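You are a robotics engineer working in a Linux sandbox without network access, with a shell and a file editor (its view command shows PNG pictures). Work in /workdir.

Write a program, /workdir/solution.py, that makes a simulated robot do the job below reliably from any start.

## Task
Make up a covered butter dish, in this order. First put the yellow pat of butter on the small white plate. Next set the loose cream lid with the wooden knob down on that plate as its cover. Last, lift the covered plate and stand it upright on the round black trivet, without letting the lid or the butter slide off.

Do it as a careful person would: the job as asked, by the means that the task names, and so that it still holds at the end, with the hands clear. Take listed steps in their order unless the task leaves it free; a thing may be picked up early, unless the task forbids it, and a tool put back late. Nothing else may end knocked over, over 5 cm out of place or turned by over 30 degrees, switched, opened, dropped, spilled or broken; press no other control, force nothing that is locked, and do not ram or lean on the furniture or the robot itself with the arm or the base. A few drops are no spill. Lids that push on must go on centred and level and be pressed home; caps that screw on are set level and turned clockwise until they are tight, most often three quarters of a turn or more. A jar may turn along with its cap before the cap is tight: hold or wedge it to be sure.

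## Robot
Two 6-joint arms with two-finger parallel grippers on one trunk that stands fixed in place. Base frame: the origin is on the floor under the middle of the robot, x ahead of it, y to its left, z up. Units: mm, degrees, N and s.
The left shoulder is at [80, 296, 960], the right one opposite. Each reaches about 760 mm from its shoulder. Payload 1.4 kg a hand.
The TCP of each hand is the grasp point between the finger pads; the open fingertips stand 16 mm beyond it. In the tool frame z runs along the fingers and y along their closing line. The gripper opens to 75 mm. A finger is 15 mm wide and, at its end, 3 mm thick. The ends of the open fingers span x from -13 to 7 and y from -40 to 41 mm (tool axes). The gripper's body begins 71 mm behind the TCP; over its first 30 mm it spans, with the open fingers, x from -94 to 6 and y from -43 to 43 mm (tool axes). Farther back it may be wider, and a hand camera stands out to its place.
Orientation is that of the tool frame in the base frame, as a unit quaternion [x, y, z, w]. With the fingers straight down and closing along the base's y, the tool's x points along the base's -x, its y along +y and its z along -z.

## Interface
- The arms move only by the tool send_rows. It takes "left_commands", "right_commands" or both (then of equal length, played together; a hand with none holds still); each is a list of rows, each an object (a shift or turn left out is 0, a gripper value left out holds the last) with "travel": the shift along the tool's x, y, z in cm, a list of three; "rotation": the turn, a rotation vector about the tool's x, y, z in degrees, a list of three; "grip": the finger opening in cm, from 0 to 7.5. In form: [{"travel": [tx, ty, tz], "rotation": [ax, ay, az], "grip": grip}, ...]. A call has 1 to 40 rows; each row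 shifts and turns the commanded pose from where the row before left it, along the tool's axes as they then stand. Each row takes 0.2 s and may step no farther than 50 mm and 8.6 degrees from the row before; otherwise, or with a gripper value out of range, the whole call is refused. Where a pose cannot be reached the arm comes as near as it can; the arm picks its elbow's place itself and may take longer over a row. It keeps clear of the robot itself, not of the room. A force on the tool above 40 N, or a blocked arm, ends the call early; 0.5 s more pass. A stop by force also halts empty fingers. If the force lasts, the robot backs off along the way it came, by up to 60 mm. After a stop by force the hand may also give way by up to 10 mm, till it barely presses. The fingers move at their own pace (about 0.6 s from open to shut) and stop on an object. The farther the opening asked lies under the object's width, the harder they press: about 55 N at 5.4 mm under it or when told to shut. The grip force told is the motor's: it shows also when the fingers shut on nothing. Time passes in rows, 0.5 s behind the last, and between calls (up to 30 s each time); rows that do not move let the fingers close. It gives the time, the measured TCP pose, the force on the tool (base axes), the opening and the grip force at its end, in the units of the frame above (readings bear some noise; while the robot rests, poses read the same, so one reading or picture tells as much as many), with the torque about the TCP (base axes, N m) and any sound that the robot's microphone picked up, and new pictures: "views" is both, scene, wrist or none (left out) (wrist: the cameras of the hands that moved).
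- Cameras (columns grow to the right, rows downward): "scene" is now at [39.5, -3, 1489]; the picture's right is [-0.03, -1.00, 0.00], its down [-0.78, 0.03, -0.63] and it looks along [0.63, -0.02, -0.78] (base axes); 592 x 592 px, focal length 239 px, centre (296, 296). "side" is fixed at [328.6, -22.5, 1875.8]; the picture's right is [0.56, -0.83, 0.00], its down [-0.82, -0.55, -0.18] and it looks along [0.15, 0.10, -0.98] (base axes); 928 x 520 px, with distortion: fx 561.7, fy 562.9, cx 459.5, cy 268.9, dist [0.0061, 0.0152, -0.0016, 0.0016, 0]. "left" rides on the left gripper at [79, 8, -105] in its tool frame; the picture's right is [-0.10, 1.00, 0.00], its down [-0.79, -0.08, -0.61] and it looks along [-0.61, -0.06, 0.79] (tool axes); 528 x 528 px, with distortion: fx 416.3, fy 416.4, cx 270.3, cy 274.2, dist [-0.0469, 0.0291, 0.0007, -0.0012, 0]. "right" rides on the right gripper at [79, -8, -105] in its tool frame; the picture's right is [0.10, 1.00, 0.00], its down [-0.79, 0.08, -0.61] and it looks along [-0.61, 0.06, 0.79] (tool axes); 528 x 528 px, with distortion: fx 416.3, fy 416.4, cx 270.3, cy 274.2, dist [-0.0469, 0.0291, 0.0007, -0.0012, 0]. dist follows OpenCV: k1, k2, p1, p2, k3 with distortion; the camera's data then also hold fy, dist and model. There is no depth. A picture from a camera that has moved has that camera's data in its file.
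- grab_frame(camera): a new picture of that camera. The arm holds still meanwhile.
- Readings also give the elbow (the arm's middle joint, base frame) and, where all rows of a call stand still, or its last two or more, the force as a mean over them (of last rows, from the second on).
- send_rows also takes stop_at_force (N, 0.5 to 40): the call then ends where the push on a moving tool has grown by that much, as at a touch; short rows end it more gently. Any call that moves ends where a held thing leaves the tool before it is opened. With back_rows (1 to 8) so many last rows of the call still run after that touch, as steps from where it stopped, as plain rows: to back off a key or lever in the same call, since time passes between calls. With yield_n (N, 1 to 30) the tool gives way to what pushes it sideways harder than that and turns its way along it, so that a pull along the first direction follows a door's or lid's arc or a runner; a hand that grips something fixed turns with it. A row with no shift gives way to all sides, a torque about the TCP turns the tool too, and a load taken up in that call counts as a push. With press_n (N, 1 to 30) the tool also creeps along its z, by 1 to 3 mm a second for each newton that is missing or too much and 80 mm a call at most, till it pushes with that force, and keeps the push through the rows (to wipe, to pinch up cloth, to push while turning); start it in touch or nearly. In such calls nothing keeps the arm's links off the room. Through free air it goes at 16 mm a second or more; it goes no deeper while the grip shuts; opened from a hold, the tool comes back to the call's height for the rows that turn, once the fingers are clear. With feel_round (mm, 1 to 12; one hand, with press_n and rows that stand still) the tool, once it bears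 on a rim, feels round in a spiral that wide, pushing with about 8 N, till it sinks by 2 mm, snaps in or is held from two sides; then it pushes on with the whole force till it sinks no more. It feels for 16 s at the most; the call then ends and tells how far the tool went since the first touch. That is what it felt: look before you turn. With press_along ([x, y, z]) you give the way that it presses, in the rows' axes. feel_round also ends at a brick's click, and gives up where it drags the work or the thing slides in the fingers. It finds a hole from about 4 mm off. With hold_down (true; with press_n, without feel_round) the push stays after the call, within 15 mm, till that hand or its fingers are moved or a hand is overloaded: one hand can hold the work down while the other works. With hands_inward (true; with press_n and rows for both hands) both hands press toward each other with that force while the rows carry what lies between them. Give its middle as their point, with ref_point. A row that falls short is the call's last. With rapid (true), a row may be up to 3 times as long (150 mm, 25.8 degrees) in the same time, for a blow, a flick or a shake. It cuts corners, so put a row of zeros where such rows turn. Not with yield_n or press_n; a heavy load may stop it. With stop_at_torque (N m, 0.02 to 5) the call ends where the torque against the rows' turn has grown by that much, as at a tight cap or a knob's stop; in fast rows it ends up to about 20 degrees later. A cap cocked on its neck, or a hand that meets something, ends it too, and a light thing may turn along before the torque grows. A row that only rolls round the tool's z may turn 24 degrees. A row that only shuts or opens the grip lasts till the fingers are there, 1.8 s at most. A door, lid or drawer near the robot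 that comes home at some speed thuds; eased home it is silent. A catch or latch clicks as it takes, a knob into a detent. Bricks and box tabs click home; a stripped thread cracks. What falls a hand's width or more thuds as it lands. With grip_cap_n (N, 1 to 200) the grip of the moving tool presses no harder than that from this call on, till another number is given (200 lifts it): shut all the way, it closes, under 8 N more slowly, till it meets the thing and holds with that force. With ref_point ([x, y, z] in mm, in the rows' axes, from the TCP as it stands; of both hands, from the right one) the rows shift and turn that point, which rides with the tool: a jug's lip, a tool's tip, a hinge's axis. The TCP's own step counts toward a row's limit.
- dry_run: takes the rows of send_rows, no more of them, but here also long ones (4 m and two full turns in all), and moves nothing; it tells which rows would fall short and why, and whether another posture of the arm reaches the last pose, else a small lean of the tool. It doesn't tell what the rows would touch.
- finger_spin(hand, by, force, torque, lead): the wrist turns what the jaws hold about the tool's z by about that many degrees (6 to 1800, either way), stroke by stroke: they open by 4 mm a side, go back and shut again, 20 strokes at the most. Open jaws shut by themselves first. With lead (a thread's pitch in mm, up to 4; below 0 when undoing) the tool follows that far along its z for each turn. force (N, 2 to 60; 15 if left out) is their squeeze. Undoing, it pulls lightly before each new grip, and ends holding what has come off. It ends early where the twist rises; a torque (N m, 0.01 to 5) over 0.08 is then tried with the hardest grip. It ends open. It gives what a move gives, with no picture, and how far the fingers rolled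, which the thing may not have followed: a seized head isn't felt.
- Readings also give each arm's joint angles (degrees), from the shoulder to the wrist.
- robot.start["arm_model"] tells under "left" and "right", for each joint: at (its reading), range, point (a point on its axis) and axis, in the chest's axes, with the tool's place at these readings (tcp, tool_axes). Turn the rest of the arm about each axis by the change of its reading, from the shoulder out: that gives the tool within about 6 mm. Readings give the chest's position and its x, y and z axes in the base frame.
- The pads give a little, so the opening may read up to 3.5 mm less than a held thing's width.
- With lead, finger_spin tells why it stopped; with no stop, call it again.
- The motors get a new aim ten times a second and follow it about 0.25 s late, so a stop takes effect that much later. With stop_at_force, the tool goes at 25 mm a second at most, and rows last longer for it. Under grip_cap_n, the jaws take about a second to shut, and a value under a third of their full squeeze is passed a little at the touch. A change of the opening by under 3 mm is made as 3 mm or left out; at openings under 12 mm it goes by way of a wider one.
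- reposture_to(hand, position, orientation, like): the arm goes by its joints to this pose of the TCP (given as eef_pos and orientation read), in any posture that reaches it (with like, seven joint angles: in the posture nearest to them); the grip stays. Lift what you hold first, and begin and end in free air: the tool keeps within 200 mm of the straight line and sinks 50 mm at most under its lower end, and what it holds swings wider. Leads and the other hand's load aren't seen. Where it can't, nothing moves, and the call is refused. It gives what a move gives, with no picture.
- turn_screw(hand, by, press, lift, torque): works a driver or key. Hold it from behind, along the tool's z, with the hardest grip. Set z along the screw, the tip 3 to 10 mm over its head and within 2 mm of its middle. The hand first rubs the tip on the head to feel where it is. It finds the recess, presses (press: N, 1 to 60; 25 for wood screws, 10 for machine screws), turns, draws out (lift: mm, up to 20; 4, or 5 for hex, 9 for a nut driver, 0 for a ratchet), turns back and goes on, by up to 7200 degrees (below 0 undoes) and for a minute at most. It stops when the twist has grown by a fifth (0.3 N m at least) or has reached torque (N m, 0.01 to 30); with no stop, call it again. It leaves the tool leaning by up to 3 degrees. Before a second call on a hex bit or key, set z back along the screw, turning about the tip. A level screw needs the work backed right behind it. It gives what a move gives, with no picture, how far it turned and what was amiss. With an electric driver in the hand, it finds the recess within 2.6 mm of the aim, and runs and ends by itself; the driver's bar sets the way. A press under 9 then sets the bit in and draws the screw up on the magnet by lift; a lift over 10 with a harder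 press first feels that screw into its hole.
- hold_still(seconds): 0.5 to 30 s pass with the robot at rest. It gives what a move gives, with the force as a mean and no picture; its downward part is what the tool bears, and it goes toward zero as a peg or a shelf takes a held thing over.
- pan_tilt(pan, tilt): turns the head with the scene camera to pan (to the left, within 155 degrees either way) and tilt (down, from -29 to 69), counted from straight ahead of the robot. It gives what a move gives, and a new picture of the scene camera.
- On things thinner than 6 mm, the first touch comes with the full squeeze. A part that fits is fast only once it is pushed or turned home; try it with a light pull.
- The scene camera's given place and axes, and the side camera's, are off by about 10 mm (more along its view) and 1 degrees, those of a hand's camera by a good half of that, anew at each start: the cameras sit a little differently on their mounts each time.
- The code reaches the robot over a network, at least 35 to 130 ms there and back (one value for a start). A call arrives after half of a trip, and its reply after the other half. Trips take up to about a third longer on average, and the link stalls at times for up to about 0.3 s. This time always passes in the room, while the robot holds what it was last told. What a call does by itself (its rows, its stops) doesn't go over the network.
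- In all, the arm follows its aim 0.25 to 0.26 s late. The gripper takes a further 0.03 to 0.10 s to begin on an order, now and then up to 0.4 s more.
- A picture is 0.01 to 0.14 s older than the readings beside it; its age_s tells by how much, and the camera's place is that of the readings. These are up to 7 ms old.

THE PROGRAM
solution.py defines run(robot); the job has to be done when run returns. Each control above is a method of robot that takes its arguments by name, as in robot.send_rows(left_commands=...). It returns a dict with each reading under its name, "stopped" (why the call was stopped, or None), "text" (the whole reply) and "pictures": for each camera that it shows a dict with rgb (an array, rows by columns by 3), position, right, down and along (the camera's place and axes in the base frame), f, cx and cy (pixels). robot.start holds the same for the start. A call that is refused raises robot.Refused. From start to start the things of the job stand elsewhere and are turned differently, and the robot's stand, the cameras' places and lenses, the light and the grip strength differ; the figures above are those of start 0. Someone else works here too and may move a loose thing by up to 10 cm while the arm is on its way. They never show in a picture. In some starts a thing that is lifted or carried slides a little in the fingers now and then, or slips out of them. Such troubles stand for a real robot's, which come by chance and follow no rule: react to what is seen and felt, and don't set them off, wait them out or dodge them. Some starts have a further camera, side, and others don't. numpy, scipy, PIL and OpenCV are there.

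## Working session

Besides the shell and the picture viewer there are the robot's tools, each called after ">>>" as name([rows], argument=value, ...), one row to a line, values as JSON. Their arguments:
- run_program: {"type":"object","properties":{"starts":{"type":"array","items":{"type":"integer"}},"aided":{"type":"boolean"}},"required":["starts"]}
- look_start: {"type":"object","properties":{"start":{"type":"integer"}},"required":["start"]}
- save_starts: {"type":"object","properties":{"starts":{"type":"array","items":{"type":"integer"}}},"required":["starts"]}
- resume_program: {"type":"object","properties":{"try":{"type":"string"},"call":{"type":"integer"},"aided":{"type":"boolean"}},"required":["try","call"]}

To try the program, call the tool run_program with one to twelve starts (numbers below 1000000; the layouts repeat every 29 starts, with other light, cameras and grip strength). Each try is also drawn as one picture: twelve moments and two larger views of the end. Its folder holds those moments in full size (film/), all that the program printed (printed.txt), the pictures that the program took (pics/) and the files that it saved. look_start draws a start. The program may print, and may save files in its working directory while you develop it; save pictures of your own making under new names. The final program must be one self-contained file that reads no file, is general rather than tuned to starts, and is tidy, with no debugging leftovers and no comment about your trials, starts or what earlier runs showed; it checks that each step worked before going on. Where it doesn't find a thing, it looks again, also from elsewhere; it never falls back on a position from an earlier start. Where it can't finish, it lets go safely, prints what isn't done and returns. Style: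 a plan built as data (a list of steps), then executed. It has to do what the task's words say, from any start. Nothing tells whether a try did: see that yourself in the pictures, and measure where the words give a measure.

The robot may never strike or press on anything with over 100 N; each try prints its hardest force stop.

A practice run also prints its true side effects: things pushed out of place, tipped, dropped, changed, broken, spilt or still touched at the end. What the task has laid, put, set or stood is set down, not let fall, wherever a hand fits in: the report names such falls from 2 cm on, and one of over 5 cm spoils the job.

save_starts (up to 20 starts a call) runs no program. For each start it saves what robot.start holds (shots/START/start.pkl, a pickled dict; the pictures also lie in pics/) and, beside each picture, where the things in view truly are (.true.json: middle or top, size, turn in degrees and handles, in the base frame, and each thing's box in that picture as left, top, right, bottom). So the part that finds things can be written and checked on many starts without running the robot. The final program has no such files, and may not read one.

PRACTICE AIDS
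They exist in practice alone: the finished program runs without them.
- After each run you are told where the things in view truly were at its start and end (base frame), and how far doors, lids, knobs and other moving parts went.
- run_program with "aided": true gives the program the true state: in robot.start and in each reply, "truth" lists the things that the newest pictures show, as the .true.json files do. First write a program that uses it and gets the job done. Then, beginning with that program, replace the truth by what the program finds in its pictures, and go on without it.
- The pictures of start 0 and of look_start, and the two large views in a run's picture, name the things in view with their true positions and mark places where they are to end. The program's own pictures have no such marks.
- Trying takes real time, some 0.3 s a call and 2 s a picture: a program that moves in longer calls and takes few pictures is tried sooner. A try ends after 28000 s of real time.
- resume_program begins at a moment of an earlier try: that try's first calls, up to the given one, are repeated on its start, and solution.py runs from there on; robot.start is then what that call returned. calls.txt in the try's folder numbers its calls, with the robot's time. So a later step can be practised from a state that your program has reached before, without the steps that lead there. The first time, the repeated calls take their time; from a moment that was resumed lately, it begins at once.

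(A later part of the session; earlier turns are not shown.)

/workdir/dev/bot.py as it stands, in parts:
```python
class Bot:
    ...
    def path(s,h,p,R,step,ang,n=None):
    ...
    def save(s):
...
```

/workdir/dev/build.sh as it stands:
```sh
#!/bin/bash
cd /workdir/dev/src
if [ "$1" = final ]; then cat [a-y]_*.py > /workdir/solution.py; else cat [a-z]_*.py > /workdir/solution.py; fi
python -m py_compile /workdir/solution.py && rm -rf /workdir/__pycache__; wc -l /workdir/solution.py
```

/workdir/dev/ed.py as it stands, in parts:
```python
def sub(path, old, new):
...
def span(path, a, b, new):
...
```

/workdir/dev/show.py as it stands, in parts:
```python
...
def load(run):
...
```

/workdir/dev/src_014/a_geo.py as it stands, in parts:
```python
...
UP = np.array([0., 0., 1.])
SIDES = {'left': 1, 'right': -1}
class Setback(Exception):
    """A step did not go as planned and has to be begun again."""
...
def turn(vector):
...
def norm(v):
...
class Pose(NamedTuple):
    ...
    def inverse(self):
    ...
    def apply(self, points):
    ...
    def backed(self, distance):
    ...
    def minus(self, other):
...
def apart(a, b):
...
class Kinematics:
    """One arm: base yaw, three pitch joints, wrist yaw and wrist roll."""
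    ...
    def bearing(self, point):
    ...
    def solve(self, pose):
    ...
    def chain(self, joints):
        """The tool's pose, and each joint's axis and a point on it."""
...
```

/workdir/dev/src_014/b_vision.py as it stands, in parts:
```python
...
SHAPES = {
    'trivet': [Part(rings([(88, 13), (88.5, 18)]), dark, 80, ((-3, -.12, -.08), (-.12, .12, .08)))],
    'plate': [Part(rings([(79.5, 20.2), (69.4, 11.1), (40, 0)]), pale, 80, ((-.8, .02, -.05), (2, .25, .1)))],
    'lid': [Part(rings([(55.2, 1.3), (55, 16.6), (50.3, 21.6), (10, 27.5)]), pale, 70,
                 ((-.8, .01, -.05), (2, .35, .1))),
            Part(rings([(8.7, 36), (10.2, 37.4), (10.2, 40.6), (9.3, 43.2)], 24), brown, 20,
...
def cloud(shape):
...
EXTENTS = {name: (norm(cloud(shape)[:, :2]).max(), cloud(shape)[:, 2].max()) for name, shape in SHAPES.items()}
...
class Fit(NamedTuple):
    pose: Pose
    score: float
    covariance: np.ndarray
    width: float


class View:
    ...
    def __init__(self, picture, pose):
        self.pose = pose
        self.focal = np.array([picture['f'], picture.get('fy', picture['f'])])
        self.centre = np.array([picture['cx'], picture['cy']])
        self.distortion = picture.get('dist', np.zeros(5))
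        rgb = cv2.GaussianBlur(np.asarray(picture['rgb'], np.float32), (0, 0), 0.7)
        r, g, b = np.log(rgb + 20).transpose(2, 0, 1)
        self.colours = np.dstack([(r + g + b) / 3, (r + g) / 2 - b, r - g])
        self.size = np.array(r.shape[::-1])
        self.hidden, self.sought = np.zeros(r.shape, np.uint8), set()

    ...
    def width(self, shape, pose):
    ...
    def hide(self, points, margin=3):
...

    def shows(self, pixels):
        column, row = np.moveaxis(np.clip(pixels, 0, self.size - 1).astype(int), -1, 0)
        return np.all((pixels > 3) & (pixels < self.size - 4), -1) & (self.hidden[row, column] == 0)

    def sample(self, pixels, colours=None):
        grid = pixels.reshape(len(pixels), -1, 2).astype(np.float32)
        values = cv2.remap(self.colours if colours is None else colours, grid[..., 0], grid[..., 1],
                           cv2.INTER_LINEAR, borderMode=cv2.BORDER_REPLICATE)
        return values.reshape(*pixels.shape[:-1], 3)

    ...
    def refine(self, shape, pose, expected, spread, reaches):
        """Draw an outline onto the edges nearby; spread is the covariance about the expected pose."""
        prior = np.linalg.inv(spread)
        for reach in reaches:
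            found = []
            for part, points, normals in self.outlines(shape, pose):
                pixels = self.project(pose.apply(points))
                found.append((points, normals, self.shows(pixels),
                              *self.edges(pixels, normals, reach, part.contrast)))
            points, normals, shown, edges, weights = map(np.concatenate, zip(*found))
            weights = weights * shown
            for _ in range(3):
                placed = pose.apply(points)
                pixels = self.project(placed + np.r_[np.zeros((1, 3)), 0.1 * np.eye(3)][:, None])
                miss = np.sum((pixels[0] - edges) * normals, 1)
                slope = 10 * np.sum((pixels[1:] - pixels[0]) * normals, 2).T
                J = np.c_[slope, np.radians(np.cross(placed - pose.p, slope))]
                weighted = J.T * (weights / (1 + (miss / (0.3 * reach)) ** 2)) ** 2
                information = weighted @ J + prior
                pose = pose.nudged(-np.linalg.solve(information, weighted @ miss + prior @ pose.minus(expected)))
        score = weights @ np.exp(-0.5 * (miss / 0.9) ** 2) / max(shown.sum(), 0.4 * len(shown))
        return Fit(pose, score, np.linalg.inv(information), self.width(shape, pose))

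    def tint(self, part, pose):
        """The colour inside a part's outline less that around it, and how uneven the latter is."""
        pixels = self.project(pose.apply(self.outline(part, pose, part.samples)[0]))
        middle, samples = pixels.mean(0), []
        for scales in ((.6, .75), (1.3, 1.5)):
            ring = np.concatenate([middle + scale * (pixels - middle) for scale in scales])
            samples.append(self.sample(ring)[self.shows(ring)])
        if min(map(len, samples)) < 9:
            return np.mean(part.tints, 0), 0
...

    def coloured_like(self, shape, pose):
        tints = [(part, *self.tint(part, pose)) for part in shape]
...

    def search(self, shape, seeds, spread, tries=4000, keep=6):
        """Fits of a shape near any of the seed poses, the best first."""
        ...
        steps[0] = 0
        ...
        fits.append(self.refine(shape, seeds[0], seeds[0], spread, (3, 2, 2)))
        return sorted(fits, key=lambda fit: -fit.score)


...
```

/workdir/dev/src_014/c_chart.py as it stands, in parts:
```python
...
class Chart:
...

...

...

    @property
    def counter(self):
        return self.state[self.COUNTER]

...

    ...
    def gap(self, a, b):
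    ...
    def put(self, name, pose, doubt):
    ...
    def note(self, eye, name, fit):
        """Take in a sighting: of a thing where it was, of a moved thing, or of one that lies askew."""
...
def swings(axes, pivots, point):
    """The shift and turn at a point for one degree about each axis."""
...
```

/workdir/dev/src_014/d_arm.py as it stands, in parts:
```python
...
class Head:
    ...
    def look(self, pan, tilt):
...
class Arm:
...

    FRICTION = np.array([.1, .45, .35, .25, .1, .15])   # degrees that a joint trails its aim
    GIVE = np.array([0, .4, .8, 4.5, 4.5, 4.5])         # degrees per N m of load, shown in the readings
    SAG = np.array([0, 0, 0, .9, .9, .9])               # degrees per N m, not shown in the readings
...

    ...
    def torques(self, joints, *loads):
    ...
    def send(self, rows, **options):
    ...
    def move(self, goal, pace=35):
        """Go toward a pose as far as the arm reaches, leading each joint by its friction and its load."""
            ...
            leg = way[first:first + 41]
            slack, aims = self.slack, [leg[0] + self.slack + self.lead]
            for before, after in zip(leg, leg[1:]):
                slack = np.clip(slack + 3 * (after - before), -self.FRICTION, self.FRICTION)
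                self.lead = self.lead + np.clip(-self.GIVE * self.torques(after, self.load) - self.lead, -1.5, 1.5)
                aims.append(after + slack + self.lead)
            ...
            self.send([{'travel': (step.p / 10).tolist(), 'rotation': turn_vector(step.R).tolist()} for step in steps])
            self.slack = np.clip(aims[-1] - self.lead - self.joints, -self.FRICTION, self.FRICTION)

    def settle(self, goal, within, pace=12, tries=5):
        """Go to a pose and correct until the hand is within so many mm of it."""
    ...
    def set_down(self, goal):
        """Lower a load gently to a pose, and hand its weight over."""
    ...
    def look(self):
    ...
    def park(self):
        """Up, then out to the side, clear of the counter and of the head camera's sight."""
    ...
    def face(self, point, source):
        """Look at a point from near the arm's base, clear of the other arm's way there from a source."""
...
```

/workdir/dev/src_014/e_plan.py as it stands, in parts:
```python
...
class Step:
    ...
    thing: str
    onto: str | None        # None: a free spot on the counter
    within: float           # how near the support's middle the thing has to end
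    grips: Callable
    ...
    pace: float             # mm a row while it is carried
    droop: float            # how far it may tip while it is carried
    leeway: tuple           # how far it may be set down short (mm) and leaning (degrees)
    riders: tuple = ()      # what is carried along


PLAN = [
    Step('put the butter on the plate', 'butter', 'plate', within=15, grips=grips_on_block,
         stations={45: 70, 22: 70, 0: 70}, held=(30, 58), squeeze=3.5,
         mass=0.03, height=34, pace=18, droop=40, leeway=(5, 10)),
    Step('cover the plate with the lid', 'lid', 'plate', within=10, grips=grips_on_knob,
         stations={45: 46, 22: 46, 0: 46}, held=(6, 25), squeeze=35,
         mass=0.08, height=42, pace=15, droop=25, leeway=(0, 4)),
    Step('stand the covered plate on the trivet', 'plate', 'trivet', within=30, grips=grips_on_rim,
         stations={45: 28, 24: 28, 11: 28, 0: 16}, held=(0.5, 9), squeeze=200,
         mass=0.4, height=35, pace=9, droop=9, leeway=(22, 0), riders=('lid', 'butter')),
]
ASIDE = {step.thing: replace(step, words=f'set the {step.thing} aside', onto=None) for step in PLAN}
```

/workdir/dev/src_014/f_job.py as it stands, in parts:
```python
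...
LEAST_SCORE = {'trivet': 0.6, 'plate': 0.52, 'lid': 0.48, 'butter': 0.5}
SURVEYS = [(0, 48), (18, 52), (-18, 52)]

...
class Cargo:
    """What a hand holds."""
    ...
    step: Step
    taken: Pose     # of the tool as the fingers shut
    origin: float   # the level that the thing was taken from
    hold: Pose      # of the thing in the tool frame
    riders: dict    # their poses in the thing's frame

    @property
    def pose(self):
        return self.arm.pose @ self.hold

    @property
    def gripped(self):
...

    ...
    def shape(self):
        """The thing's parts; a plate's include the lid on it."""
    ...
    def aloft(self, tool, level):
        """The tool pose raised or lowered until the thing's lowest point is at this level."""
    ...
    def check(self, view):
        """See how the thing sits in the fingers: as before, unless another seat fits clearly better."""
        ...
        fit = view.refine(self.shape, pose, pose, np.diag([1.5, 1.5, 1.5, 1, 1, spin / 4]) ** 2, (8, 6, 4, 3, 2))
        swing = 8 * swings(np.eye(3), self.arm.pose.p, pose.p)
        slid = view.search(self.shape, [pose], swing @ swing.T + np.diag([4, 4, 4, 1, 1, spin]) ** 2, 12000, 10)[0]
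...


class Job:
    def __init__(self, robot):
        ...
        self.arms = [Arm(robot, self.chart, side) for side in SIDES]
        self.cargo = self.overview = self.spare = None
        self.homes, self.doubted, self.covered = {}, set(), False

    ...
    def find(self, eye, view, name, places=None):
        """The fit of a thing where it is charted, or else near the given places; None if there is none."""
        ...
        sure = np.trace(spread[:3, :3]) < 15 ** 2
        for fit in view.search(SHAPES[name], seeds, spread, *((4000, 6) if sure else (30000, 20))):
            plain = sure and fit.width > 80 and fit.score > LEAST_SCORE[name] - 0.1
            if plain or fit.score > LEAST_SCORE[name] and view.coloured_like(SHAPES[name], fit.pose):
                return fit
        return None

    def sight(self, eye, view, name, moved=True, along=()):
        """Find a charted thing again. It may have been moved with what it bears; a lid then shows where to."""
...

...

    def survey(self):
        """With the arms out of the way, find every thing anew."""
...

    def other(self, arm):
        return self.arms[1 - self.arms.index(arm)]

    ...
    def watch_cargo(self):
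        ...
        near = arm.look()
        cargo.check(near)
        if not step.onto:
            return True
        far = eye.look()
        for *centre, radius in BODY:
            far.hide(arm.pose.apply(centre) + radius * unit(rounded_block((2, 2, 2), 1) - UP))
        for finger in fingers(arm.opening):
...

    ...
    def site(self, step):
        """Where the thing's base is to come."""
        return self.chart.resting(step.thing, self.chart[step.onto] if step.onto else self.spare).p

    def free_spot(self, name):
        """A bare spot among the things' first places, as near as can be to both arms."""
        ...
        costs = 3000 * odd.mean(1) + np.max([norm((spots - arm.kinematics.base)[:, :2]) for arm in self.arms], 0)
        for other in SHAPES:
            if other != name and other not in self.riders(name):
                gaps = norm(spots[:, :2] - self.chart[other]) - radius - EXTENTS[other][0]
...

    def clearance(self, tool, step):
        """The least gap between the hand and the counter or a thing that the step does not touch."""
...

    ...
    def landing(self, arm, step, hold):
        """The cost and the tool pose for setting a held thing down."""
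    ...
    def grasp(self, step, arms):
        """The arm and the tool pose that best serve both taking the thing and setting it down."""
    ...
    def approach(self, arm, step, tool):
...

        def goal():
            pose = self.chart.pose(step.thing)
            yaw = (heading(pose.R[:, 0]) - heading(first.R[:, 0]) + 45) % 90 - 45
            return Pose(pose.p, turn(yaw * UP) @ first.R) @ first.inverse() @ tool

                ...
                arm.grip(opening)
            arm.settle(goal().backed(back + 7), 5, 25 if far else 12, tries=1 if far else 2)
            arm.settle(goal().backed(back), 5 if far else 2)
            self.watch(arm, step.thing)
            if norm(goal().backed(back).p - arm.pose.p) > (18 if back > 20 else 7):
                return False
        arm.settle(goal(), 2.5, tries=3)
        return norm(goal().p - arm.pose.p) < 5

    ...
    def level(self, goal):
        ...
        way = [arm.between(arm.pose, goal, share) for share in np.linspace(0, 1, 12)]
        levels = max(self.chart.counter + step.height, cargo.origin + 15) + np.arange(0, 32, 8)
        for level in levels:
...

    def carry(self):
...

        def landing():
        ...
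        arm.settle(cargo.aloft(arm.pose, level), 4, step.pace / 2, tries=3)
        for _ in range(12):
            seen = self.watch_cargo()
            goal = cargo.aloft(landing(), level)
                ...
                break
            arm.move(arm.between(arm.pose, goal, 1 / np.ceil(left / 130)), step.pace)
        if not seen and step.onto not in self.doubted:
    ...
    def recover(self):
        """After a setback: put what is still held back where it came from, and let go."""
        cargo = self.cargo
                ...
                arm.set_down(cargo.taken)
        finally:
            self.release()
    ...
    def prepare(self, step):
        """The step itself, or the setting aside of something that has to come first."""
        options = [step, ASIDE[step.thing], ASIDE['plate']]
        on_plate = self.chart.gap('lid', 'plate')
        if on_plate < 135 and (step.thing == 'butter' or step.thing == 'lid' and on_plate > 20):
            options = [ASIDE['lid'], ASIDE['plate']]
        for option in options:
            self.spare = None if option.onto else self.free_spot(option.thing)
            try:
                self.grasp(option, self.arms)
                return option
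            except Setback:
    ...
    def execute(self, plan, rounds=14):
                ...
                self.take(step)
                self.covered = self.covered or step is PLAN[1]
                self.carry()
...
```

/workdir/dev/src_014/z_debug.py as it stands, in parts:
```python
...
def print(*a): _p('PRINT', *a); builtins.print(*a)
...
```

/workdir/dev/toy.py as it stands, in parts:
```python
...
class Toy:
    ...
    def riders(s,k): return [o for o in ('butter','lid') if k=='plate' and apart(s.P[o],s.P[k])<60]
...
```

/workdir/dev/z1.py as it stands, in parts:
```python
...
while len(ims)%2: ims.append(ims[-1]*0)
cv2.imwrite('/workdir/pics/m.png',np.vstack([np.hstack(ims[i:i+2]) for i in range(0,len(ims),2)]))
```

```bash
cd /workdir/dev; python - <<'E'
import pickle, numpy as np, glob, re
for f in sorted(glob.glob('/workdir/runs/01[34]_*/out.txt')):
    rel=[int(l.split()[0]) for l in open(f) if '== release' in l]
    d=pickle.load(open(f.replace('out.txt','log.pkl'),'rb'))
    C={e[1]:e for e in d['log'] if e[0]=='call'}
    n=rel[-1]; o=[]
    for k in range(n-1,n+4):
        T={t['name']:t for t in C[k][4].get('truth',[])}
        o.append(np.array(T['side plate']['centre']) if 'side plate' in T else np.full(3,np.nan))
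    print(f.split('/')[3].ljust(12), 'down',o[1]-o[0],'open',o[2]-o[1],'back',o[3]-o[2],o[4]-o[3])
E
```

```text
013_start0   down [-1.  0. -4.] open [ 1.  0. -1.] back [-8.  2.  0.] [0. 0. 0.]
013_start11  down [-2.  1. -8.] open [0. 0. 0.] back [-1.  1.  0.] [0. 0. 0.]
013_start12  down [ 0.  0. -2.] open [0. 0. 0.] back [0. 0. 0.] [0. 0. 0.]
013_start13  down [-2.  1. -4.] open [0. 0. 0.] back [-1.  0.  0.] [0. 0. 0.]
013_start14  down [ 0.  0. -1.] open [ 0.  0. -1.] back [-1.  0.  0.] [0. 0. 0.]
013_start9   down [-2. -1. -6.] open [0. 0. 0.] back [0. 0. 0.] [0. 0. 0.]
014_start10  down [-1.  0. -6.] open [0. 0. 0.] back [0. 0. 0.] [0. 0. 0.]
014_start15  down [ 0.  1. -5.] open [ 0.  0. -1.] back [0. 0. 0.] [0. 0. 0.]
014_start16  down [ 0.  1. -6.] open [ 0.  0. -1.] back [-6.  3.  0.] [0. 0. 0.]
014_start18  down [ 0.  0. -4.] open [ 1.  0. -1.] back [-6.  0.  0.] [0. 0. 0.]
014_start19  down [-1.  0. -4.] open [ 0.  0. -1.] back [-10.  -1.   0.] [0. 0. 0.]
014_start2   down [-4.  1.  0.] open [0. 0. 0.] back [0. 0. 0.] [0. 0. 0.]
014_start5   down [ 0.  1. -2.] open [ 1.  0. -1.] back [-3.  0.  0.] [0. 0. 0.]
014_start8   down [-2. -1. -5.] open [ 0. -1. -1.] back [0. 0. 0.] [0. 0. 0.]
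```

```bash
cd /workdir/dev; cat lib.py | head -30; cat > cmd.py.tmp <<'E'
E
rm cmd.py.tmp; cat > absc.py <<'E'
from lib import *
import re
def track(run):
    L=pickle.load(open(f'/workdir/runs/{run}/log.pkl','rb')); st=L['start']
    K={s:Kinematics(st,s) for s in SIDES}
    rd=lambda r,s:Pose(np.array(r[s+'_eef_pos'],float),Rotation.from_quat(r[s+'_orientation']).as_matrix())
    cmd={s:rd(st,s) for s in SIDES}; out=[]
    for e in L['log']:
        if e[0]!='call' or e[2]!='send_rows': continue
        for s in SIDES:
            rows=e[3].get(s+'_commands')
            if not rows: continue
            for r in rows: cmd[s]=cmd[s]@Pose(10*np.array(r.get('travel',[0,0,0.])),turn(r.get('rotation',[0,0,0])))
            m=rd(e[4],s)
            if e[4]['stopped']: cmd[s]=m
            out.append(dict(n=e[1],s=s,K=K[s],cmd=cmd[s],m=m,qc=K[s].solve(cmd[s]),q=K[s].solve(m),w=e[4][s+'_opening'],F=e[4][s+'_ft_force'],rows=len(rows),grip='grip' in rows[0] or not rows[0]))
    return out
if __name__=='__main__':
    np.set_printoptions(precision=1,suppress=True,linewidth=200)
    for x in track(sys.argv[1]):
        if x['s']==sys.argv[2] and int(sys.argv[3])<=x['n']:
            Z=turn(-x['K'].bearing(x['m'].p)*UP)
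            print(x['n'],x['m'].p.round(),'off',Z@(x['cmd'].p-x['m'].p),'dq',np.round(x['qc']-x['q'],2).tolist(),'w',x['w'])
E
python absc.py 013_start0 left 88
```

```text
import glob,pickle,time,json,os,sys
SRC=''.join(open(f).read() for f in sorted(glob.glob('/workdir/dev/src/[a-y]_*.py')))
exec(SRC)
np.set_printoptions(precision=2,suppress=True,linewidth=170)
def readpose(r,h): return Pose(np.array(r[h+'_eef_pos'],float),Rotation.from_quat(r[h+'_orientation']).as_matrix())
def true_pose(T,name):
    try:
        if name=='butter':
            b=T['butter pat']; k=np.array(b['corners']); e=[k[1]-k[0]+k[2]-k[3],k[2]-k[1]+k[3]-k[0]]
            return upright(np.array(b['centre'])-[0,0,11],heading(max(e,key=lambda x:norm(x[:2]))))
        if name=='trivet':
            t=T['trivet']; return upright(np.array(t['top'])-[0,0,18] if 'top' in t else np.array(t['centre'])-[0,0,9])
        t=T['side plate' if name=='plate' else name]
        return upright(np.array(t['centre'])-[0,0,10 if name=='plate' else 22])
    except KeyError: return None
def shape_of(e):
    parts=SHAPES[e[2]]+SHAPES['lid']
    return [p._replace(cloud=c) for p,c in zip(parts,e[8])] if len(e)>8 else SHAPES[e[2]]
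def draw(v,rgb,items,s=1):
    im=cv2.resize(rgb[...,::-1].copy(),None,fx=s,fy=s,interpolation=cv2.INTER_CUBIC)
    for name,pose,col in items:
        for part,pts,_ in v.outlines(name,pose):
            for p in v.project(pose.apply(pts)):
                if np.abs(p).max()<3000: cv2.circle(im,tuple(((p+.5)*s-.5).round().astype(int)),1,col,-1)
    return im
def shots():
    for d in sorted(glob.glob('/workdir/shots/*'),key=lambda d:int(d.split('/')[-1])):
        st=pickle.load(open(d+'/start.pkl','rb')); T={}
        for f in glob.glob(d+'/pics/*.true.json'):
            j=json.load(open(f)); j=j if isinstance(j,list) else [v for v in j.values() if isinstance(v,list)][0]
91 [ 231.  456. 1036.] off [-2.6 -0.3  0.8] dq [0.09, -0.5, 0.23, 0.29, 0.07, 0.26] w 40.5
92 [ 307.  100. 1004.] off [ 0.8 -1.5 -0.1] dq [0.71, -0.06, 0.2, -0.39, 0.83, 0.55] w 40.5
94 [ 307.  100. 1004.] off [ 1.  -1.7 -0.6] dq [0.67, 0.13, 0.14, -0.34, 0.65, 0.64] w 28.3
95 [342.  65. 950.] off [4.3 0.  2.4] dq [0.37, 0.54, -0.25, -1.19, 0.6, 0.43] w 28.3
96 [350.  61. 950.] off [ 4.2 -0.8  2.8] dq [0.43, 0.52, -0.7, -0.33, 0.49, 0.35] w 28.3
98 [357.  53. 942.] off [ 5.2 -0.8  3.3] dq [0.39, 0.65, -0.87, -0.41, 0.37, 0.33] w 28.3
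99 [360.  49. 939.] off [ 6.2 -0.   3.6] dq [0.24, 0.85, -1.01, -0.64, 0.25, 0.13] w 28.3
101 [365.  44. 936.] off [ 4.7 -0.   2.8] dq [0.23, 0.61, -0.53, -0.91, 0.31, 0.35] w 28.3
102 [372.  41. 934.] off [ 4.3 -0.2  1.3] dq [0.15, 0.77, -0.74, -0.37, 0.07, 0.36] w 28.3
103 [372.  40. 934.] off [-0.7 -1.2 -4.3] dq [0.05, 0.59, -0.07, 0.32, -0.25, 0.11] w 28.3
104 [369.  42. 931.] off [-0.9 -1.4 -2. ] dq [0.11, 0.15, -0.03, 0.42, -0.17, 0.19] w 28.3
106 [369.  42. 931.] off [-0.8 -1.1 -1.9] dq [-0.02, 0.17, -0.12, 0.49, -0.4, -0.11] w 15.6
107 [375.  36. 923.] off [ 5.  -0.3  2.2] dq [0.13, 0.75, -0.84, -0.5, -0.04, -0.17] w 15.6
108 [376.  35. 926.] off [4.5 0.5 2.6] dq [0.02, 0.55, -0.85, -0.22, -0.01, -0.11] w 15.6
110 [376.  36. 926.] off [4.7 0.5 2.8] dq [0.05, 0.55, -0.86, -0.24, 0.09, 0.05] w 2.3
111 [379.  34. 967.] off [15.5  0.2 41. ] dq [0.01, -1.56, -1.72, -4.64, -0.67, 0.52] w 2.3
114 [480.  18. 972.] off [17.6  1.3 37. ] dq [-0.03, -0.28, -2.06, -4.98, -0.31, 0.95] w 2.3
117 [588.  22. 971.] off [14.5  1.3 39.2] dq [-0.16, -0.61, -1.92, -4.61, -0.56, 0.68] w 2.3
120 [696.  48. 967.] off [12.5  1.8 41. ] dq [-0.15, -0.56, -2.13, -4.35, -0.32, 0.78] w 2.3
123 [695.  46. 961.] off [11.6  0.  35.2] dq [-0.04, -0.51, -1.44, -4.48, -0.45, 0.7] w 2.3
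124 [696.  47. 961.] off [10.4  0.5 35.8] dq [-0.14, -0.87, -0.79, -4.95, -0.64, 0.5] w 2.3
125 [693.  48. 956.] off [10.7 -0.3 40.1] dq [-0.07, -1.24, -0.68, -5.25, -0.66, 0.46] w 2.3
128 [692.  47. 949.] off [12.6 -1.1 35.7] dq [-0.0, -0.63, -0.55, -6.26, -0.7, 0.43] w 2.3
129 [693.  48. 949.] off [12.7  0.  39.8] dq [-0.12, -0.82, -0.73, -6.27, -0.8, 0.56] w 2.3
130 [693.  47. 951.] off [13.8 -0.5 48. ] dq [-0.06, -1.1, -1.32, -6.25, -0.78, 0.84] w 2.3
131 [693.  48. 943.] off [ -2.1   0.6 -13.9] dq [-0.11, 0.95, 0.07, 0.71, -0.17, 0.19] w 2.3
132 [693.  48. 943.] off [ -2.1   0.4 -13.9] dq [-0.08, 0.94, 0.09, 0.71, -0.15, 0.2] w 16.3
133 [663.  60. 944.] off [-1.2  1.   7.5] dq [-0.15, -0.92, 0.26, 0.1, -0.24, -0.42] w 16.3
134 [ 602.   84. 1008.] off [-3.9  1.6  2.5] dq [-0.26, -0.88, 0.41, 0.75, -0.25, -0.39] w 16.3
136 [ 234.  457. 1035.] off [-3.8  2.9  0.1] dq [-0.11, -0.41, 0.31, 0.53, 0.77, -0.24] w 16.3
```

```bash
cd /workdir/dev; cat > fr.py <<'E'
from absc import *
import matplotlib; matplotlib.use('Agg'); import matplotlib.pyplot as plt
runs=[os.path.basename(p) for p in sorted(glob.glob('/workdir/runs/01[234]_*'))]
D=[]
for ri,r in enumerate(runs):
    T=track(r); prev={}
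    for x in T:
        p=prev.get(x['s']); prev[x['s']]=x
        if p is None or x['grip'] or x['w']<10 or 18<x['w']<22: continue
        mv=x['q']-p['q']; K=x['K']
        tool,axes,piv=K.chain(x['q'])
        reach=norm((tool.apply([-44,0,-130])-piv[1])[:2])
        D.append((ri,x['s']=='left',reach,norm((tool.apply([-44,0,-130])-piv[2])[:2]),*mv,*(x['qc']-x['q'])))
D=np.array(D); np.save('fr.npy',D)
fig,ax=plt.subplots(2,3,figsize=(15,9))
for j,a in enumerate(ax.ravel()):
    mv,dq=D[:,4+j],D[:,10+j]; k=np.abs(mv)>1
    a.scatter(D[k,2],dq[k],c=np.where(mv[k]>0,'r','b'),s=6); a.set_title(f'joint {j}'); a.grid(); a.set_ylim(-2,2)
plt.tight_layout(); plt.savefig('/workdir/pics/m.png',dpi=80)
E
python fr.py
```

```text
Traceback (most recent call last):
  File "/workdir/dev/fr.py", line 2, in <module>
    import matplotlib; matplotlib.use('Agg'); import matplotlib.pyplot as plt
    ^^^^^^^^^^^^^^^^^
ModuleNotFoundError: No module named 'matplotlib'
```

View /workdir/pics/m.png

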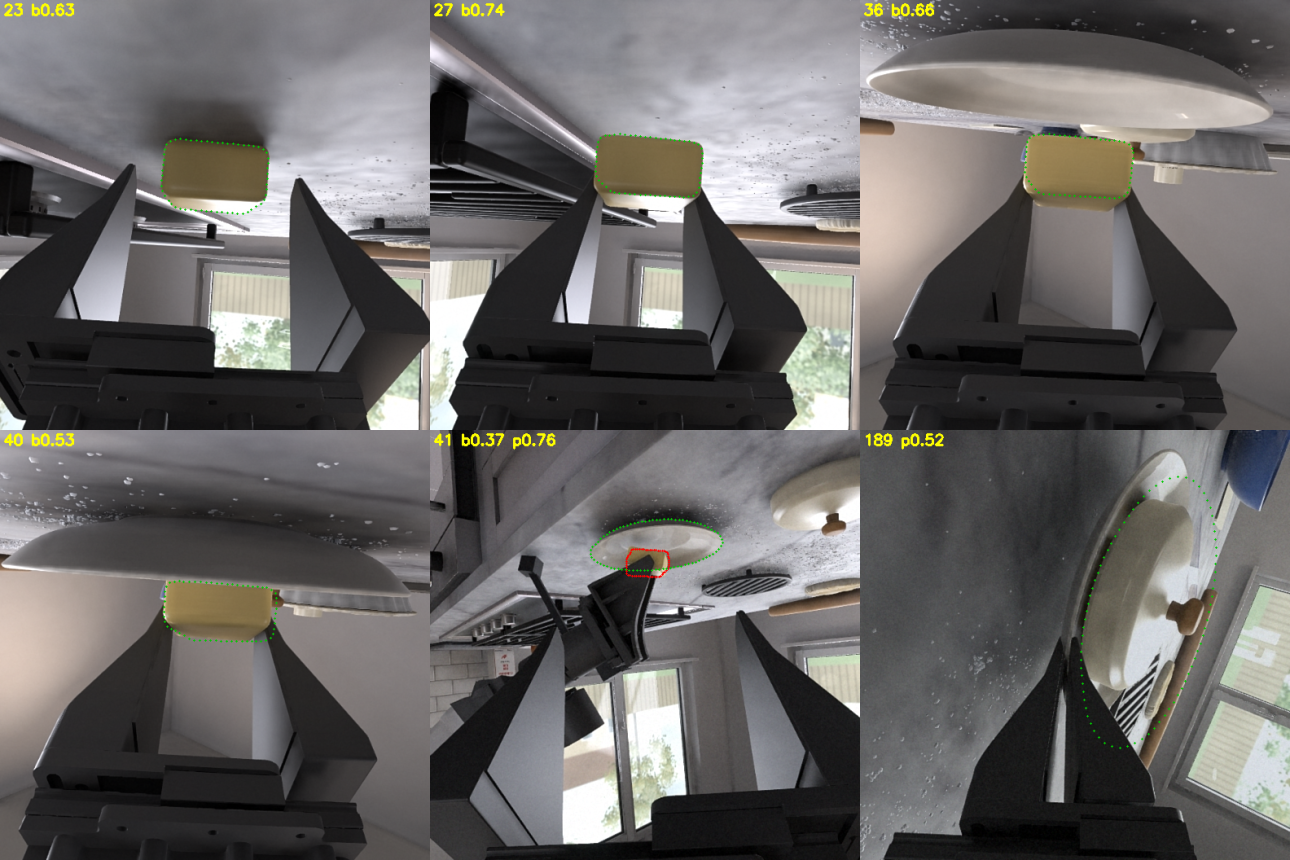

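```bash
cd /workdir/dev; sed -i '/matplotlib/d; /^fig,ax/,$d' fr.py; cat >> fr.py <<'E'
np.set_printoptions(precision=2,suppress=True,linewidth=200)
for j in range(6):
    mv,dq=D[:,4+j],D[:,10+j]; s=f'joint {j}: '
    for lo,hi in ((0,200),(200,300),(300,400),(400,480),(480,700)):
        k=(D[:,2]>=lo)&(D[:,2]<hi); a,b=dq[k&(mv>1)],dq[k&(mv<-1)]
        s+=f' | {lo}: +{np.median(a):5.2f}({a.std():.2f}) -{np.median(b):5.2f}({b.std():.2f})' if len(a)>3 and len(b)>3 else ' | --'
    print(s)
print('per run (joint1, joint2, joint3 median of dq*sign)')
for ri,r in enumerate(runs):
    o=[]
    for side in (1,0):
      for j in (1,2,3):
        k=(D[:,0]==ri)&(D[:,1]==side)&(np.abs(D[:,4+j])>1); o.append(np.median(D[k,10+j]*np.sign(D[k,4+j])))
    print(r,np.array(o))
E
python fr.py 2>&1 | grep -v Warn
```

```text
joint 0:  | 0: + 0.23(0.34) - 0.16(0.21) | 200: + 0.19(0.26) --0.21(0.26) | 300: + 0.27(0.16) --0.28(0.13) | 400: + 0.22(0.09) --0.18(0.13) | 480: + 0.12(0.13) --0.19(0.06)
joint 1:  | 0: + 0.39(0.27) --0.10(0.31) | 200: + 0.39(0.23) --0.36(0.27) | 300: + 0.53(0.22) --0.68(0.29) | 400: + 0.62(0.23) --0.86(0.31) | 480: + 0.68(0.21) --0.92(0.18)
joint 2:  | 0: + 0.28(0.38) --0.54(0.28) | 200: + 0.30(0.32) --0.48(0.30) | 300: + 0.25(0.31) --0.61(0.47) | 400: + 0.35(0.41) --0.48(0.44) | 480: + 0.26(0.33) --0.47(0.52)
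joint 3:  | 0: + 0.43(0.32) --0.42(0.36) | 200: + 0.33(0.30) --0.36(0.47) | 300: + 0.35(0.36) --0.34(0.36) | 400: + 0.30(0.36) --0.37(0.40) | 480: + 0.39(0.46) --0.32(0.34)
joint 4:  | 0: + 0.25(0.43) --0.33(0.49) | 200: + 0.27(0.24) --0.05(0.24) | 300: + 0.37(0.22) --0.22(0.14) | 400: + 0.33(0.23) --0.19(0.23) | 480: + 0.35(0.19) --0.42(0.18)
joint 5:  | 0: + 0.34(0.24) --0.35(0.30) | 200: + 0.26(0.19) --0.16(0.24) | 300: + 0.20(0.18) --0.24(0.11) | 400: + 0.24(0.16) --0.35(0.13) | 480: + 0.25(0.11) --0.36(0.15)
per run (joint1, joint2, joint3 median of dq*sign)
012_start0 [0.39 0.5  0.31 0.51 0.18 0.22]
012_start1 [0.43 0.41 0.32 0.46 0.53 0.55]
012_start14 [0.53 0.46 0.28 0.36 0.54 0.2 ]
012_start17 [0.54 0.49 0.39 0.53 0.49 0.22]
012_start3 [0.55 0.28 0.43 0.51 0.41 0.32]
012_start4 [0.54 0.39 0.68 0.38 0.34 0.48]
012_start6 [0.54 0.13 0.14 0.45 0.36 0.31]
012_start7 [0.44 0.52 0.31 0.48 0.4  0.29]
013_start0 [0.56 0.27 0.43 0.46 0.56 0.37]
013_start11 [0.45 0.32 0.36 0.48 0.29 0.12]
013_start12 [ 0.5  -0.12  0.16  0.61  0.33  0.31]
013_start13 [0.24 0.18 0.27 0.56 0.27 0.31]
013_start14 [0.64 0.34 0.5  0.19 0.4  0.3 ]
013_start9 [0.47 0.37 0.47 0.76 0.43 0.3 ]
014_start10 [0.18 0.31 0.15 0.67 0.37 0.58]
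014_start15 [0.43 0.5  0.53 0.59 0.34 0.38]
014_start16 [0.47 0.32 0.49 0.69 0.41 0.38]
014_start18 [0.65 0.43 0.5  0.26 0.4  0.15]
014_start19 [0.26 0.11 0.28 0.53 0.39 0.28]
014_start2 [0.44 0.5  0.39 0.47 0.42 0.28]
014_start5 [0.48 0.34 0.32 0.25 0.23 0.47]
014_start8 [0.21 0.31 0.33 0.63 0.35 0.35]
```

```bash
cd /workdir/dev; cat > jumps.py <<'E'
import pickle, numpy as np, glob, sys
for f in sorted(glob.glob(f'/workdir/runs/{sys.argv[1]}_*/log.pkl')):
    d=pickle.load(open(f,'rb')); last={}
    for e in d['log']:
        if e[0]!='call': continue
        r=e[4]
        if 'left_eef_pos' in r: hands=[np.array(r[h+'_eef_pos']) for h in ('left','right')]
        for t in r.get('truth') or []:
            n=t['name']
            if n not in ('butter pat','lid','side plate','trivet'): continue
            p=np.array(t.get('centre') or t.get('top'))
            if n in last and np.linalg.norm((p-last[n][0])[:2])>8 and min(np.linalg.norm(h-p) for h in hands)>130 and last[n][2]>130:
                print(f.split('/')[3],n,'call',last[n][1],'->',e[1],last[n][0],p)
            last[n]=(p,e[1],min(np.linalg.norm(h-p) for h in hands) if 'hands' in dir() else 999)
E
python jumps.py '0*' 2>&1 | tail -20
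```

```text
011_start14 trivet call 169 -> 170 [788. 185. 919.] [841. 180. 928.]
011_start14 trivet call 172 -> 173 [841. 180. 919.] [932. 167. 928.]
```

```bash
cd /workdir/dev; sed -i 's/>8 and min(np.linalg.norm(h-p) for h in hands)>130 and last\[n\]\[2\]>130:/>14 and p[2]<935 and last[n][0][2]<935:/' jumps.py; python jumps.py '0*' 2>&1 | tail -20
```

```text
011_start14 side plate call 169 -> 170 [574. 202. 930.] [675. 180. 933.]
011_start14 trivet call 169 -> 170 [788. 185. 919.] [841. 180. 928.]
011_start14 trivet call 172 -> 173 [841. 180. 919.] [932. 167. 928.]
011_start14 side plate call 179 -> 180 [786. 167. 932.] [687. 181. 928.]
011_start14 side plate call 181 -> 182 [687. 181. 928.] [569. 197. 932.]
011_start14 butter pat call 191 -> 192 [581. 192. 927.] [555. 202. 927.]
011_start14 side plate call 191 -> 192 [577. 196. 920.] [550. 205. 920.]
014_start2 butter pat call 124 -> 125 [466. 129. 928.] [445. 139. 927.]
014_start2 side plate call 124 -> 125 [477. 137. 921.] [456. 147. 920.]
```

```bash
cd /workdir/dev; cat ed.py; cat > p1.py <<'E'
from ed import *
# --- vision
sub(V, """    score: float
    covariance: np.ndarray
    width: float
""", """    score: float        # the share of the outline that lies on edges
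    merit: float        # the score, lessened for an unlikely pose
    covariance: np.ndarray
    width: float        # in pixels
""")
sub(V, """        self.size = np.array(r.shape[::-1])
""", """        self.size, self.glare = np.array(r.shape[::-1]), rgb.min(2) > 243
""")
span(V, "    def shows(self, pixels):", "    def sample(", """    def under(self, mask, pixels):
        column, row = np.moveaxis(np.clip(pixels, 0, self.size - 1).astype(int), -1, 0)
        return mask[row, column] > 0

    def shows(self, pixels):
        return np.all((pixels > 3) & (pixels < self.size - 4), -1) & ~self.under(self.hidden, pixels)

""")
sub(V, """                found.append((points, normals, self.shows(pixels),
                              *self.edges(pixels, normals, reach, part.contrast)))
            points, normals, shown, edges, weights = map(np.concatenate, zip(*found))
""", """                found.append((points, normals, self.shows(pixels), self.under(self.glare, pixels - 2 * normals),
                              *self.edges(pixels, normals, reach, part.contrast)))
            points, normals, shown, glaring, edges, weights = map(np.concatenate, zip(*found))
""")
sub(V, """        score = weights @ np.exp(-0.5 * (miss / 0.9) ** 2) / max(shown.sum(), 0.4 * len(shown))
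        return Fit(pose, score, np.linalg.inv(information), self.width(shape, pose))
""", """        # An edge that is lost in glare does not count against the fit.
        matches, offset = weights * np.exp(-0.5 * (miss / 0.9) ** 2), pose.minus(expected)
        score = matches.sum() / max(np.where(glaring, np.minimum(matches / 0.7, 1), shown).sum(), 0.4 * len(shown))
        merit = score - 0.006 * offset @ prior @ offset
        return Fit(pose, score, merit, np.linalg.inv(information), self.width(shape, pose))
""")
span(V, "        middle, samples = pixels.mean(0), []", "    def coloured_like", """        middle = pixels.mean(0)
        inside, around = (np.concatenate([middle + scale * (pixels - middle) for scale in scales])
                          for scales in ((.6, .75), (1.3, 1.5)))
        inside, around = inside[self.shows(inside)], around[self.shows(around)]
        if min(len(inside), len(around)) < 9:
            return np.mean(part.tints, 0), 0
        tinted = ~self.under(self.glare, inside)
        inside, around = self.sample(inside[tinted] if tinted.mean() > 0.3 else inside), self.sample(around)
        ground = np.median(around, 0)
        return np.median(inside, 0) - ground, np.percentile(np.abs(around - ground)[:, 1], 75)

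""")
sub(V, "key=lambda fit: -fit.score)", "key=lambda fit: -fit.merit)")
# --- arm
sub(A, """    FRICTION = np.array([.1, .45, .35, .25, .1, .15])   # degrees that a joint trails its aim
""", """    FRICTION = np.array([.1, .03, .35, .25, .1, .15])   # degrees that a joint trails its aim
    DRAG = np.array([0, .15, 0, 0, 0, 0])               # further degrees per N m of the hand's weight
""")
sub(A, """            slack, aims = self.slack, [leg[0] + self.slack + self.lead]
""", """            slack, aims = self.slack, [leg[0] + self.slack + self.lead]
""")
sub(A, """                slack = np.clip(slack + 3 * (after - before), -self.FRICTION, self.FRICTION)
""", """                friction = self.FRICTION + self.DRAG * np.abs(self.torques(after, self.HAND))
                slack = np.clip(slack + 3 * (after - before), -friction, friction)
""")
sub(A, "self.joints, -self.FRICTION, self.FRICTION)", "self.joints, -friction, friction)")
# --- plan
sub(P, "    onto: str | None        # None: a free spot on the counter\n", "    onto: str | None        # None: the spot on the counter\n")
sub(P, """    droop: float  """, """    stride: float           # mm from one look at it to the next
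    droop: float  """)
sub(P, """    riders: tuple = ()      # what is carried along
""", """    riders: tuple = ()      # what is carried along
    spot: tuple = ()

    def aside(self, spot):
        return replace(self, words=f'set the {self.thing} aside', onto=None, spot=tuple(spot))
""")
sub(P, "pace=18, ", "pace=18, stride=130, ")
sub(P, "pace=15, ", "pace=15, stride=130, ")
sub(P, "height=35, pace=9, ", "height=31, pace=9, stride=55, ")
sub(P, "ASIDE = {step.thing: replace(step, words=f'set the {step.thing} aside', onto=None) for step in PLAN}\n", "STEPS = {step.thing: step for step in PLAN}\n")
# --- job
span(J, "    taken: Pose     # of the tool", "    @property\n    def pose", """    taken: Pose     # of the tool as the fingers shut
    seat: Pose      # of the thing in the tool frame then
    hold: Pose      # of the thing in the tool frame now
    riders: dict    # their poses in the thing's frame

    @property
    def origin(self):
        return self.taken.apply(self.seat.p)

""")
span(J, "        swing = 8 * swings(", "class Job", """        swing, slide = 8 * swings(np.eye(3), self.arm.pose.p, pose.p), np.r_[self.arm.pose.R * [4, 0, 4], np.zeros((3, 3))]
        spread = swing @ swing.T + slide @ slide.T + np.diag([1.5, 1.5, 1.5, 1, 1, spin]) ** 2
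        slid = view.search(self.shape, [pose], spread, 12000, 10)[0]
        if slid.merit > fit.score + 0.07:
            fit = slid
        if fit.score > 0.36:
            self.hold = self.arm.pose.inverse() @ fit.pose
        if not self.gripped:
            raise Setback(f'the {self.step.thing} is not in the fingers')


""")
sub(J, "self.cargo = self.overview = self.spare = None", "self.cargo = self.overview = None")
span(J, "        for fit in view.search(SHAPES[name], seeds, spread, *(", "    def sight(", """        for fit in view.search(SHAPES[name], seeds, spread, *((4000, 6) if sure else (30000, 20))):
            if fit.score > LEAST_SCORE[name] - 0.1 * sure:
                if sure and fit.width > 80 or view.coloured_like(SHAPES[name], fit.pose):
                    return fit
        return None

""")
span(J, "    def survey(self):", "    def other(", '''    def under_cover(self, name):
        if name == 'butter':
            return self.covered and self.chart.gap('lid', 'plate') < 45
        return name == 'trivet' and self.chart.gap('plate', 'trivet') < 45

    def scan(self, view, names):
        """Chart those of the things that the head camera shows: near their last places, or at first anywhere."""
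        bases = np.array([arm.kinematics.base[:2] for arm in self.arms])
        grid = [place for place in product(range(360, 880, 85), range(-595, 600, 85))
                if norm(bases - place).min() < 820]
        first, fits = self.head.camera, {}
        for name in ORDER:
            known = name in self.homes
            places = self.chart[name] + list(product(range(-160, 161, 80), repeat=2)) if known else grid
            fit = fits[name] = self.find(self.head, view, name, places) or known and self.find(self.head, view, name)
            if fit and (name != 'plate' or fits['lid'] and apart(fit.pose, fits['lid'].pose) < 45):
                view.hide(fit.pose.apply(cloud(SHAPES[name])), 1)
        found = [name for name in SHAPES if fits[name] and name in names]
        for name in found:
            pose = self.head.camera @ first.inverse() @ fits[name].pose
            self.chart.note(self.head, name, fits[name]._replace(pose=pose))
            self.homes.setdefault(name, self.chart[name].copy())
        self.overview, view.pose = view, self.head.camera
        return found

    def peer(self, name):
        """Look for a thing with the camera of the nearer hand."""
        point = self.chart.pose(name).p
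        arm = min(self.arms, key=lambda arm: norm(point - arm.kinematics.base))
        arm.face(point, point)
        seen = self.sight(arm, arm.look(), name)
        arm.park()
        return seen

    def survey(self):
        """With the arms out of the way, find every thing anew."""
        for arm in self.arms:
            arm.park()
        missing = ORDER
        for pan, tilt in SURVEYS:
            if not all(map(self.under_cover, missing)):
                found = self.scan(self.head.look(pan, tilt), missing)
                missing = [name for name in missing if name not in found]
        for name in missing:
            if not (self.under_cover(name) or name in self.chart and self.peer(name)):
                raise Setback(f'cannot see the {name}')
            if name == 'butter' and self.under_cover(name):
                self.chart.put(name, self.chart.pose('plate'), 4)

''')
sub(J, "SURVEYS = [", "ORDER = ['lid', 'plate', 'butter', 'trivet']    # in which they are looked for\nSURVEYS = [")
sub(J, """        cargo.check(near)
""", """        cargo.check(near)
        if cargo.pose.tilt() > step.droop:
            cargo.hold = cargo.seat
            if norm(cargo.pose.p - self.site(step)) > step.within:
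                raise Setback(f'the {step.thing} has tipped in the fingers')
""")
sub(J, "self.chart[step.onto] if step.onto else self.spare).p", "self.chart[step.onto] if step.onto else np.array(step.spot)).p")
sub(J, """    def free_spot(self, name):""", '''    def room(self, name, spots):
        """The least gap between a thing at each of these spots and the other things."""
        others = [other for other in SHAPES if other in self.chart and other not in (name, *self.riders(name))]
        return np.min([norm(spots - self.chart[other]) - EXTENTS[other][0] for other in others], 0) - EXTENTS[name][0]

    def free_spot(self, name):''')
span(J, "        for other in SHAPES:\n            if other != name and other not in self.riders(name):", "    def clearance", '''        costs += 30 * np.maximum(30 - self.room(name, spots[:, :2]), 0)
        return spots[costs.argmin(), :2]

    def refuge(self):
        """The tool pose that sets the cargo down on the first free spot along the way back."""
        cargo = self.cargo
        spots = np.linspace(cargo.pose.p, cargo.origin, 15)[:, :2]
        for spot in spots[self.room(cargo.step.thing, spots) > 15]:
            tool = self.landing(cargo.arm, cargo.step.aside(spot), cargo.hold)[1]
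            if tool is not None:
                return tool
        return cargo.taken

''')
sub(J, """            arm.settle(goal().backed(back + 7), 5, 25 if far else 12, tries=1 if far else 2)
            arm.settle(goal().backed(back), 5 if far else 2)
""", """            arm.settle(goal().backed(back + 7), 5, 25 if far else 8, tries=1 if far else 2)
            arm.settle(goal().backed(back), 5 if far else 2, 12 if far else 5, tries=4)
""")
sub(J, "arm.settle(goal(), 2.5, tries=3)", "arm.settle(goal(), 2.5, 5, tries=3)")
sub(J, """        pose = self.chart.pose(step.thing)
        self.cargo = Cargo(arm, step, arm.pose, pose.p[2], arm.pose.inverse() @ pose, self.riders(step.thing))
""", """        seat = arm.pose.inverse() @ self.chart.pose(step.thing)
        self.cargo = Cargo(arm, step, arm.pose, seat, seat, self.riders(step.thing))
""")
sub(J, "cargo.origin + 15)", "cargo.origin[2] + 15)")
sub(J, "        for _ in range(12):\n            seen", "        for _ in range(16):\n            seen")
sub(J, "np.ceil(left / 130)", "np.ceil(left / step.stride)")
span(J, '        """After a setback: put what', "        finally:", '''        """After a setback: put down what is still held, and let go."""
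        cargo = self.cargo
        if not cargo:
            return
        arm, pace, cargo.hold = cargo.arm, cargo.step.pace, cargo.seat
        try:
            arm.send([{}] * 6)
            if cargo.gripped:
                tool = self.refuge()
                if apart(arm.pose, tool) > 10:
                    level = self.level(tool)
                    arm.settle(cargo.aloft(arm.pose, level), 4, pace / 2, tries=2)
                    arm.move(cargo.aloft(tool, level), pace)
                arm.set_down(tool)
''')
span(J, "        options = [step, ASIDE[step.thing]", "            try:\n                self.grasp(option", '''        on_plate = self.chart.gap('lid', 'plate')
        in_the_way = on_plate < 135 and (step.thing == 'butter' or step.thing == 'lid' and on_plate > 20)
        options = [] if in_the_way else [step]
        options += [STEPS[name].aside(self.free_spot(name)) for name in ('lid' if in_the_way else step.thing, 'plate')]
        for option in options:
''')
sub(J, "step is PLAN[1]", "step is STEPS['lid']")
E
python p1.py && ./build.sh && cat toys.txt && grep -n "ASIDE\|spare\b\|FRICTION\|Fit(" toy.py src/*.py
```

```text
def sub(path, old, new):
    path='/workdir/dev/src/'+path; s=open(path).read(); assert s.count(old)==1,(path,old,s.count(old)); open(path,'w').write(s.replace(old,new))
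def span(path, a, b, new):
    path='/workdir/dev/src/'+path; s=open(path).read(); assert s.count(a)==1,(a,s.count(a)); i=s.index(a); j=s.index(b,i) if b else len(s); open(path,'w').write(s[:i]+new+s[j:])
G,V,C,A,P,J,D='a_geo.py b_vision.py c_chart.py d_arm.py e_plan.py f_job.py z_debug.py'.split()
1326 /workdir/solution.py
1 move_butter=(60,-60,200)
2 move_plate=(50,70,200)
3 move_lid=(-60,60,150)
4 move_trivet=(-40,80,250)
6 slip_butter=60
7 slip_lid=90
8 slip_plate=120
9 slip_plate=230
10 slip_lid=150
11 slide_butter=50 slide_lid=50 slide_plate=50
12 move_trivet=(30,-70,90)
13 move_plate=(40,-50,60)
toy.py:47:            s.read[h]=s.K[h].pose(np.clip(now,q-Arm.FRICTION,q+Arm.FRICTION)); t=s.tool(h)
src/b_vision.py:63:class Fit(NamedTuple):
src/b_vision.py:180:        return Fit(pose, score, merit, np.linalg.inv(information), self.width(shape, pose))
src/d_arm.py:29:    FRICTION = np.array([.1, .03, .35, .25, .1, .15])   # degrees that a joint trails its aim
src/d_arm.py:130:                friction = self.FRICTION + self.DRAG * np.abs(self.torques(after, self.HAND))
```

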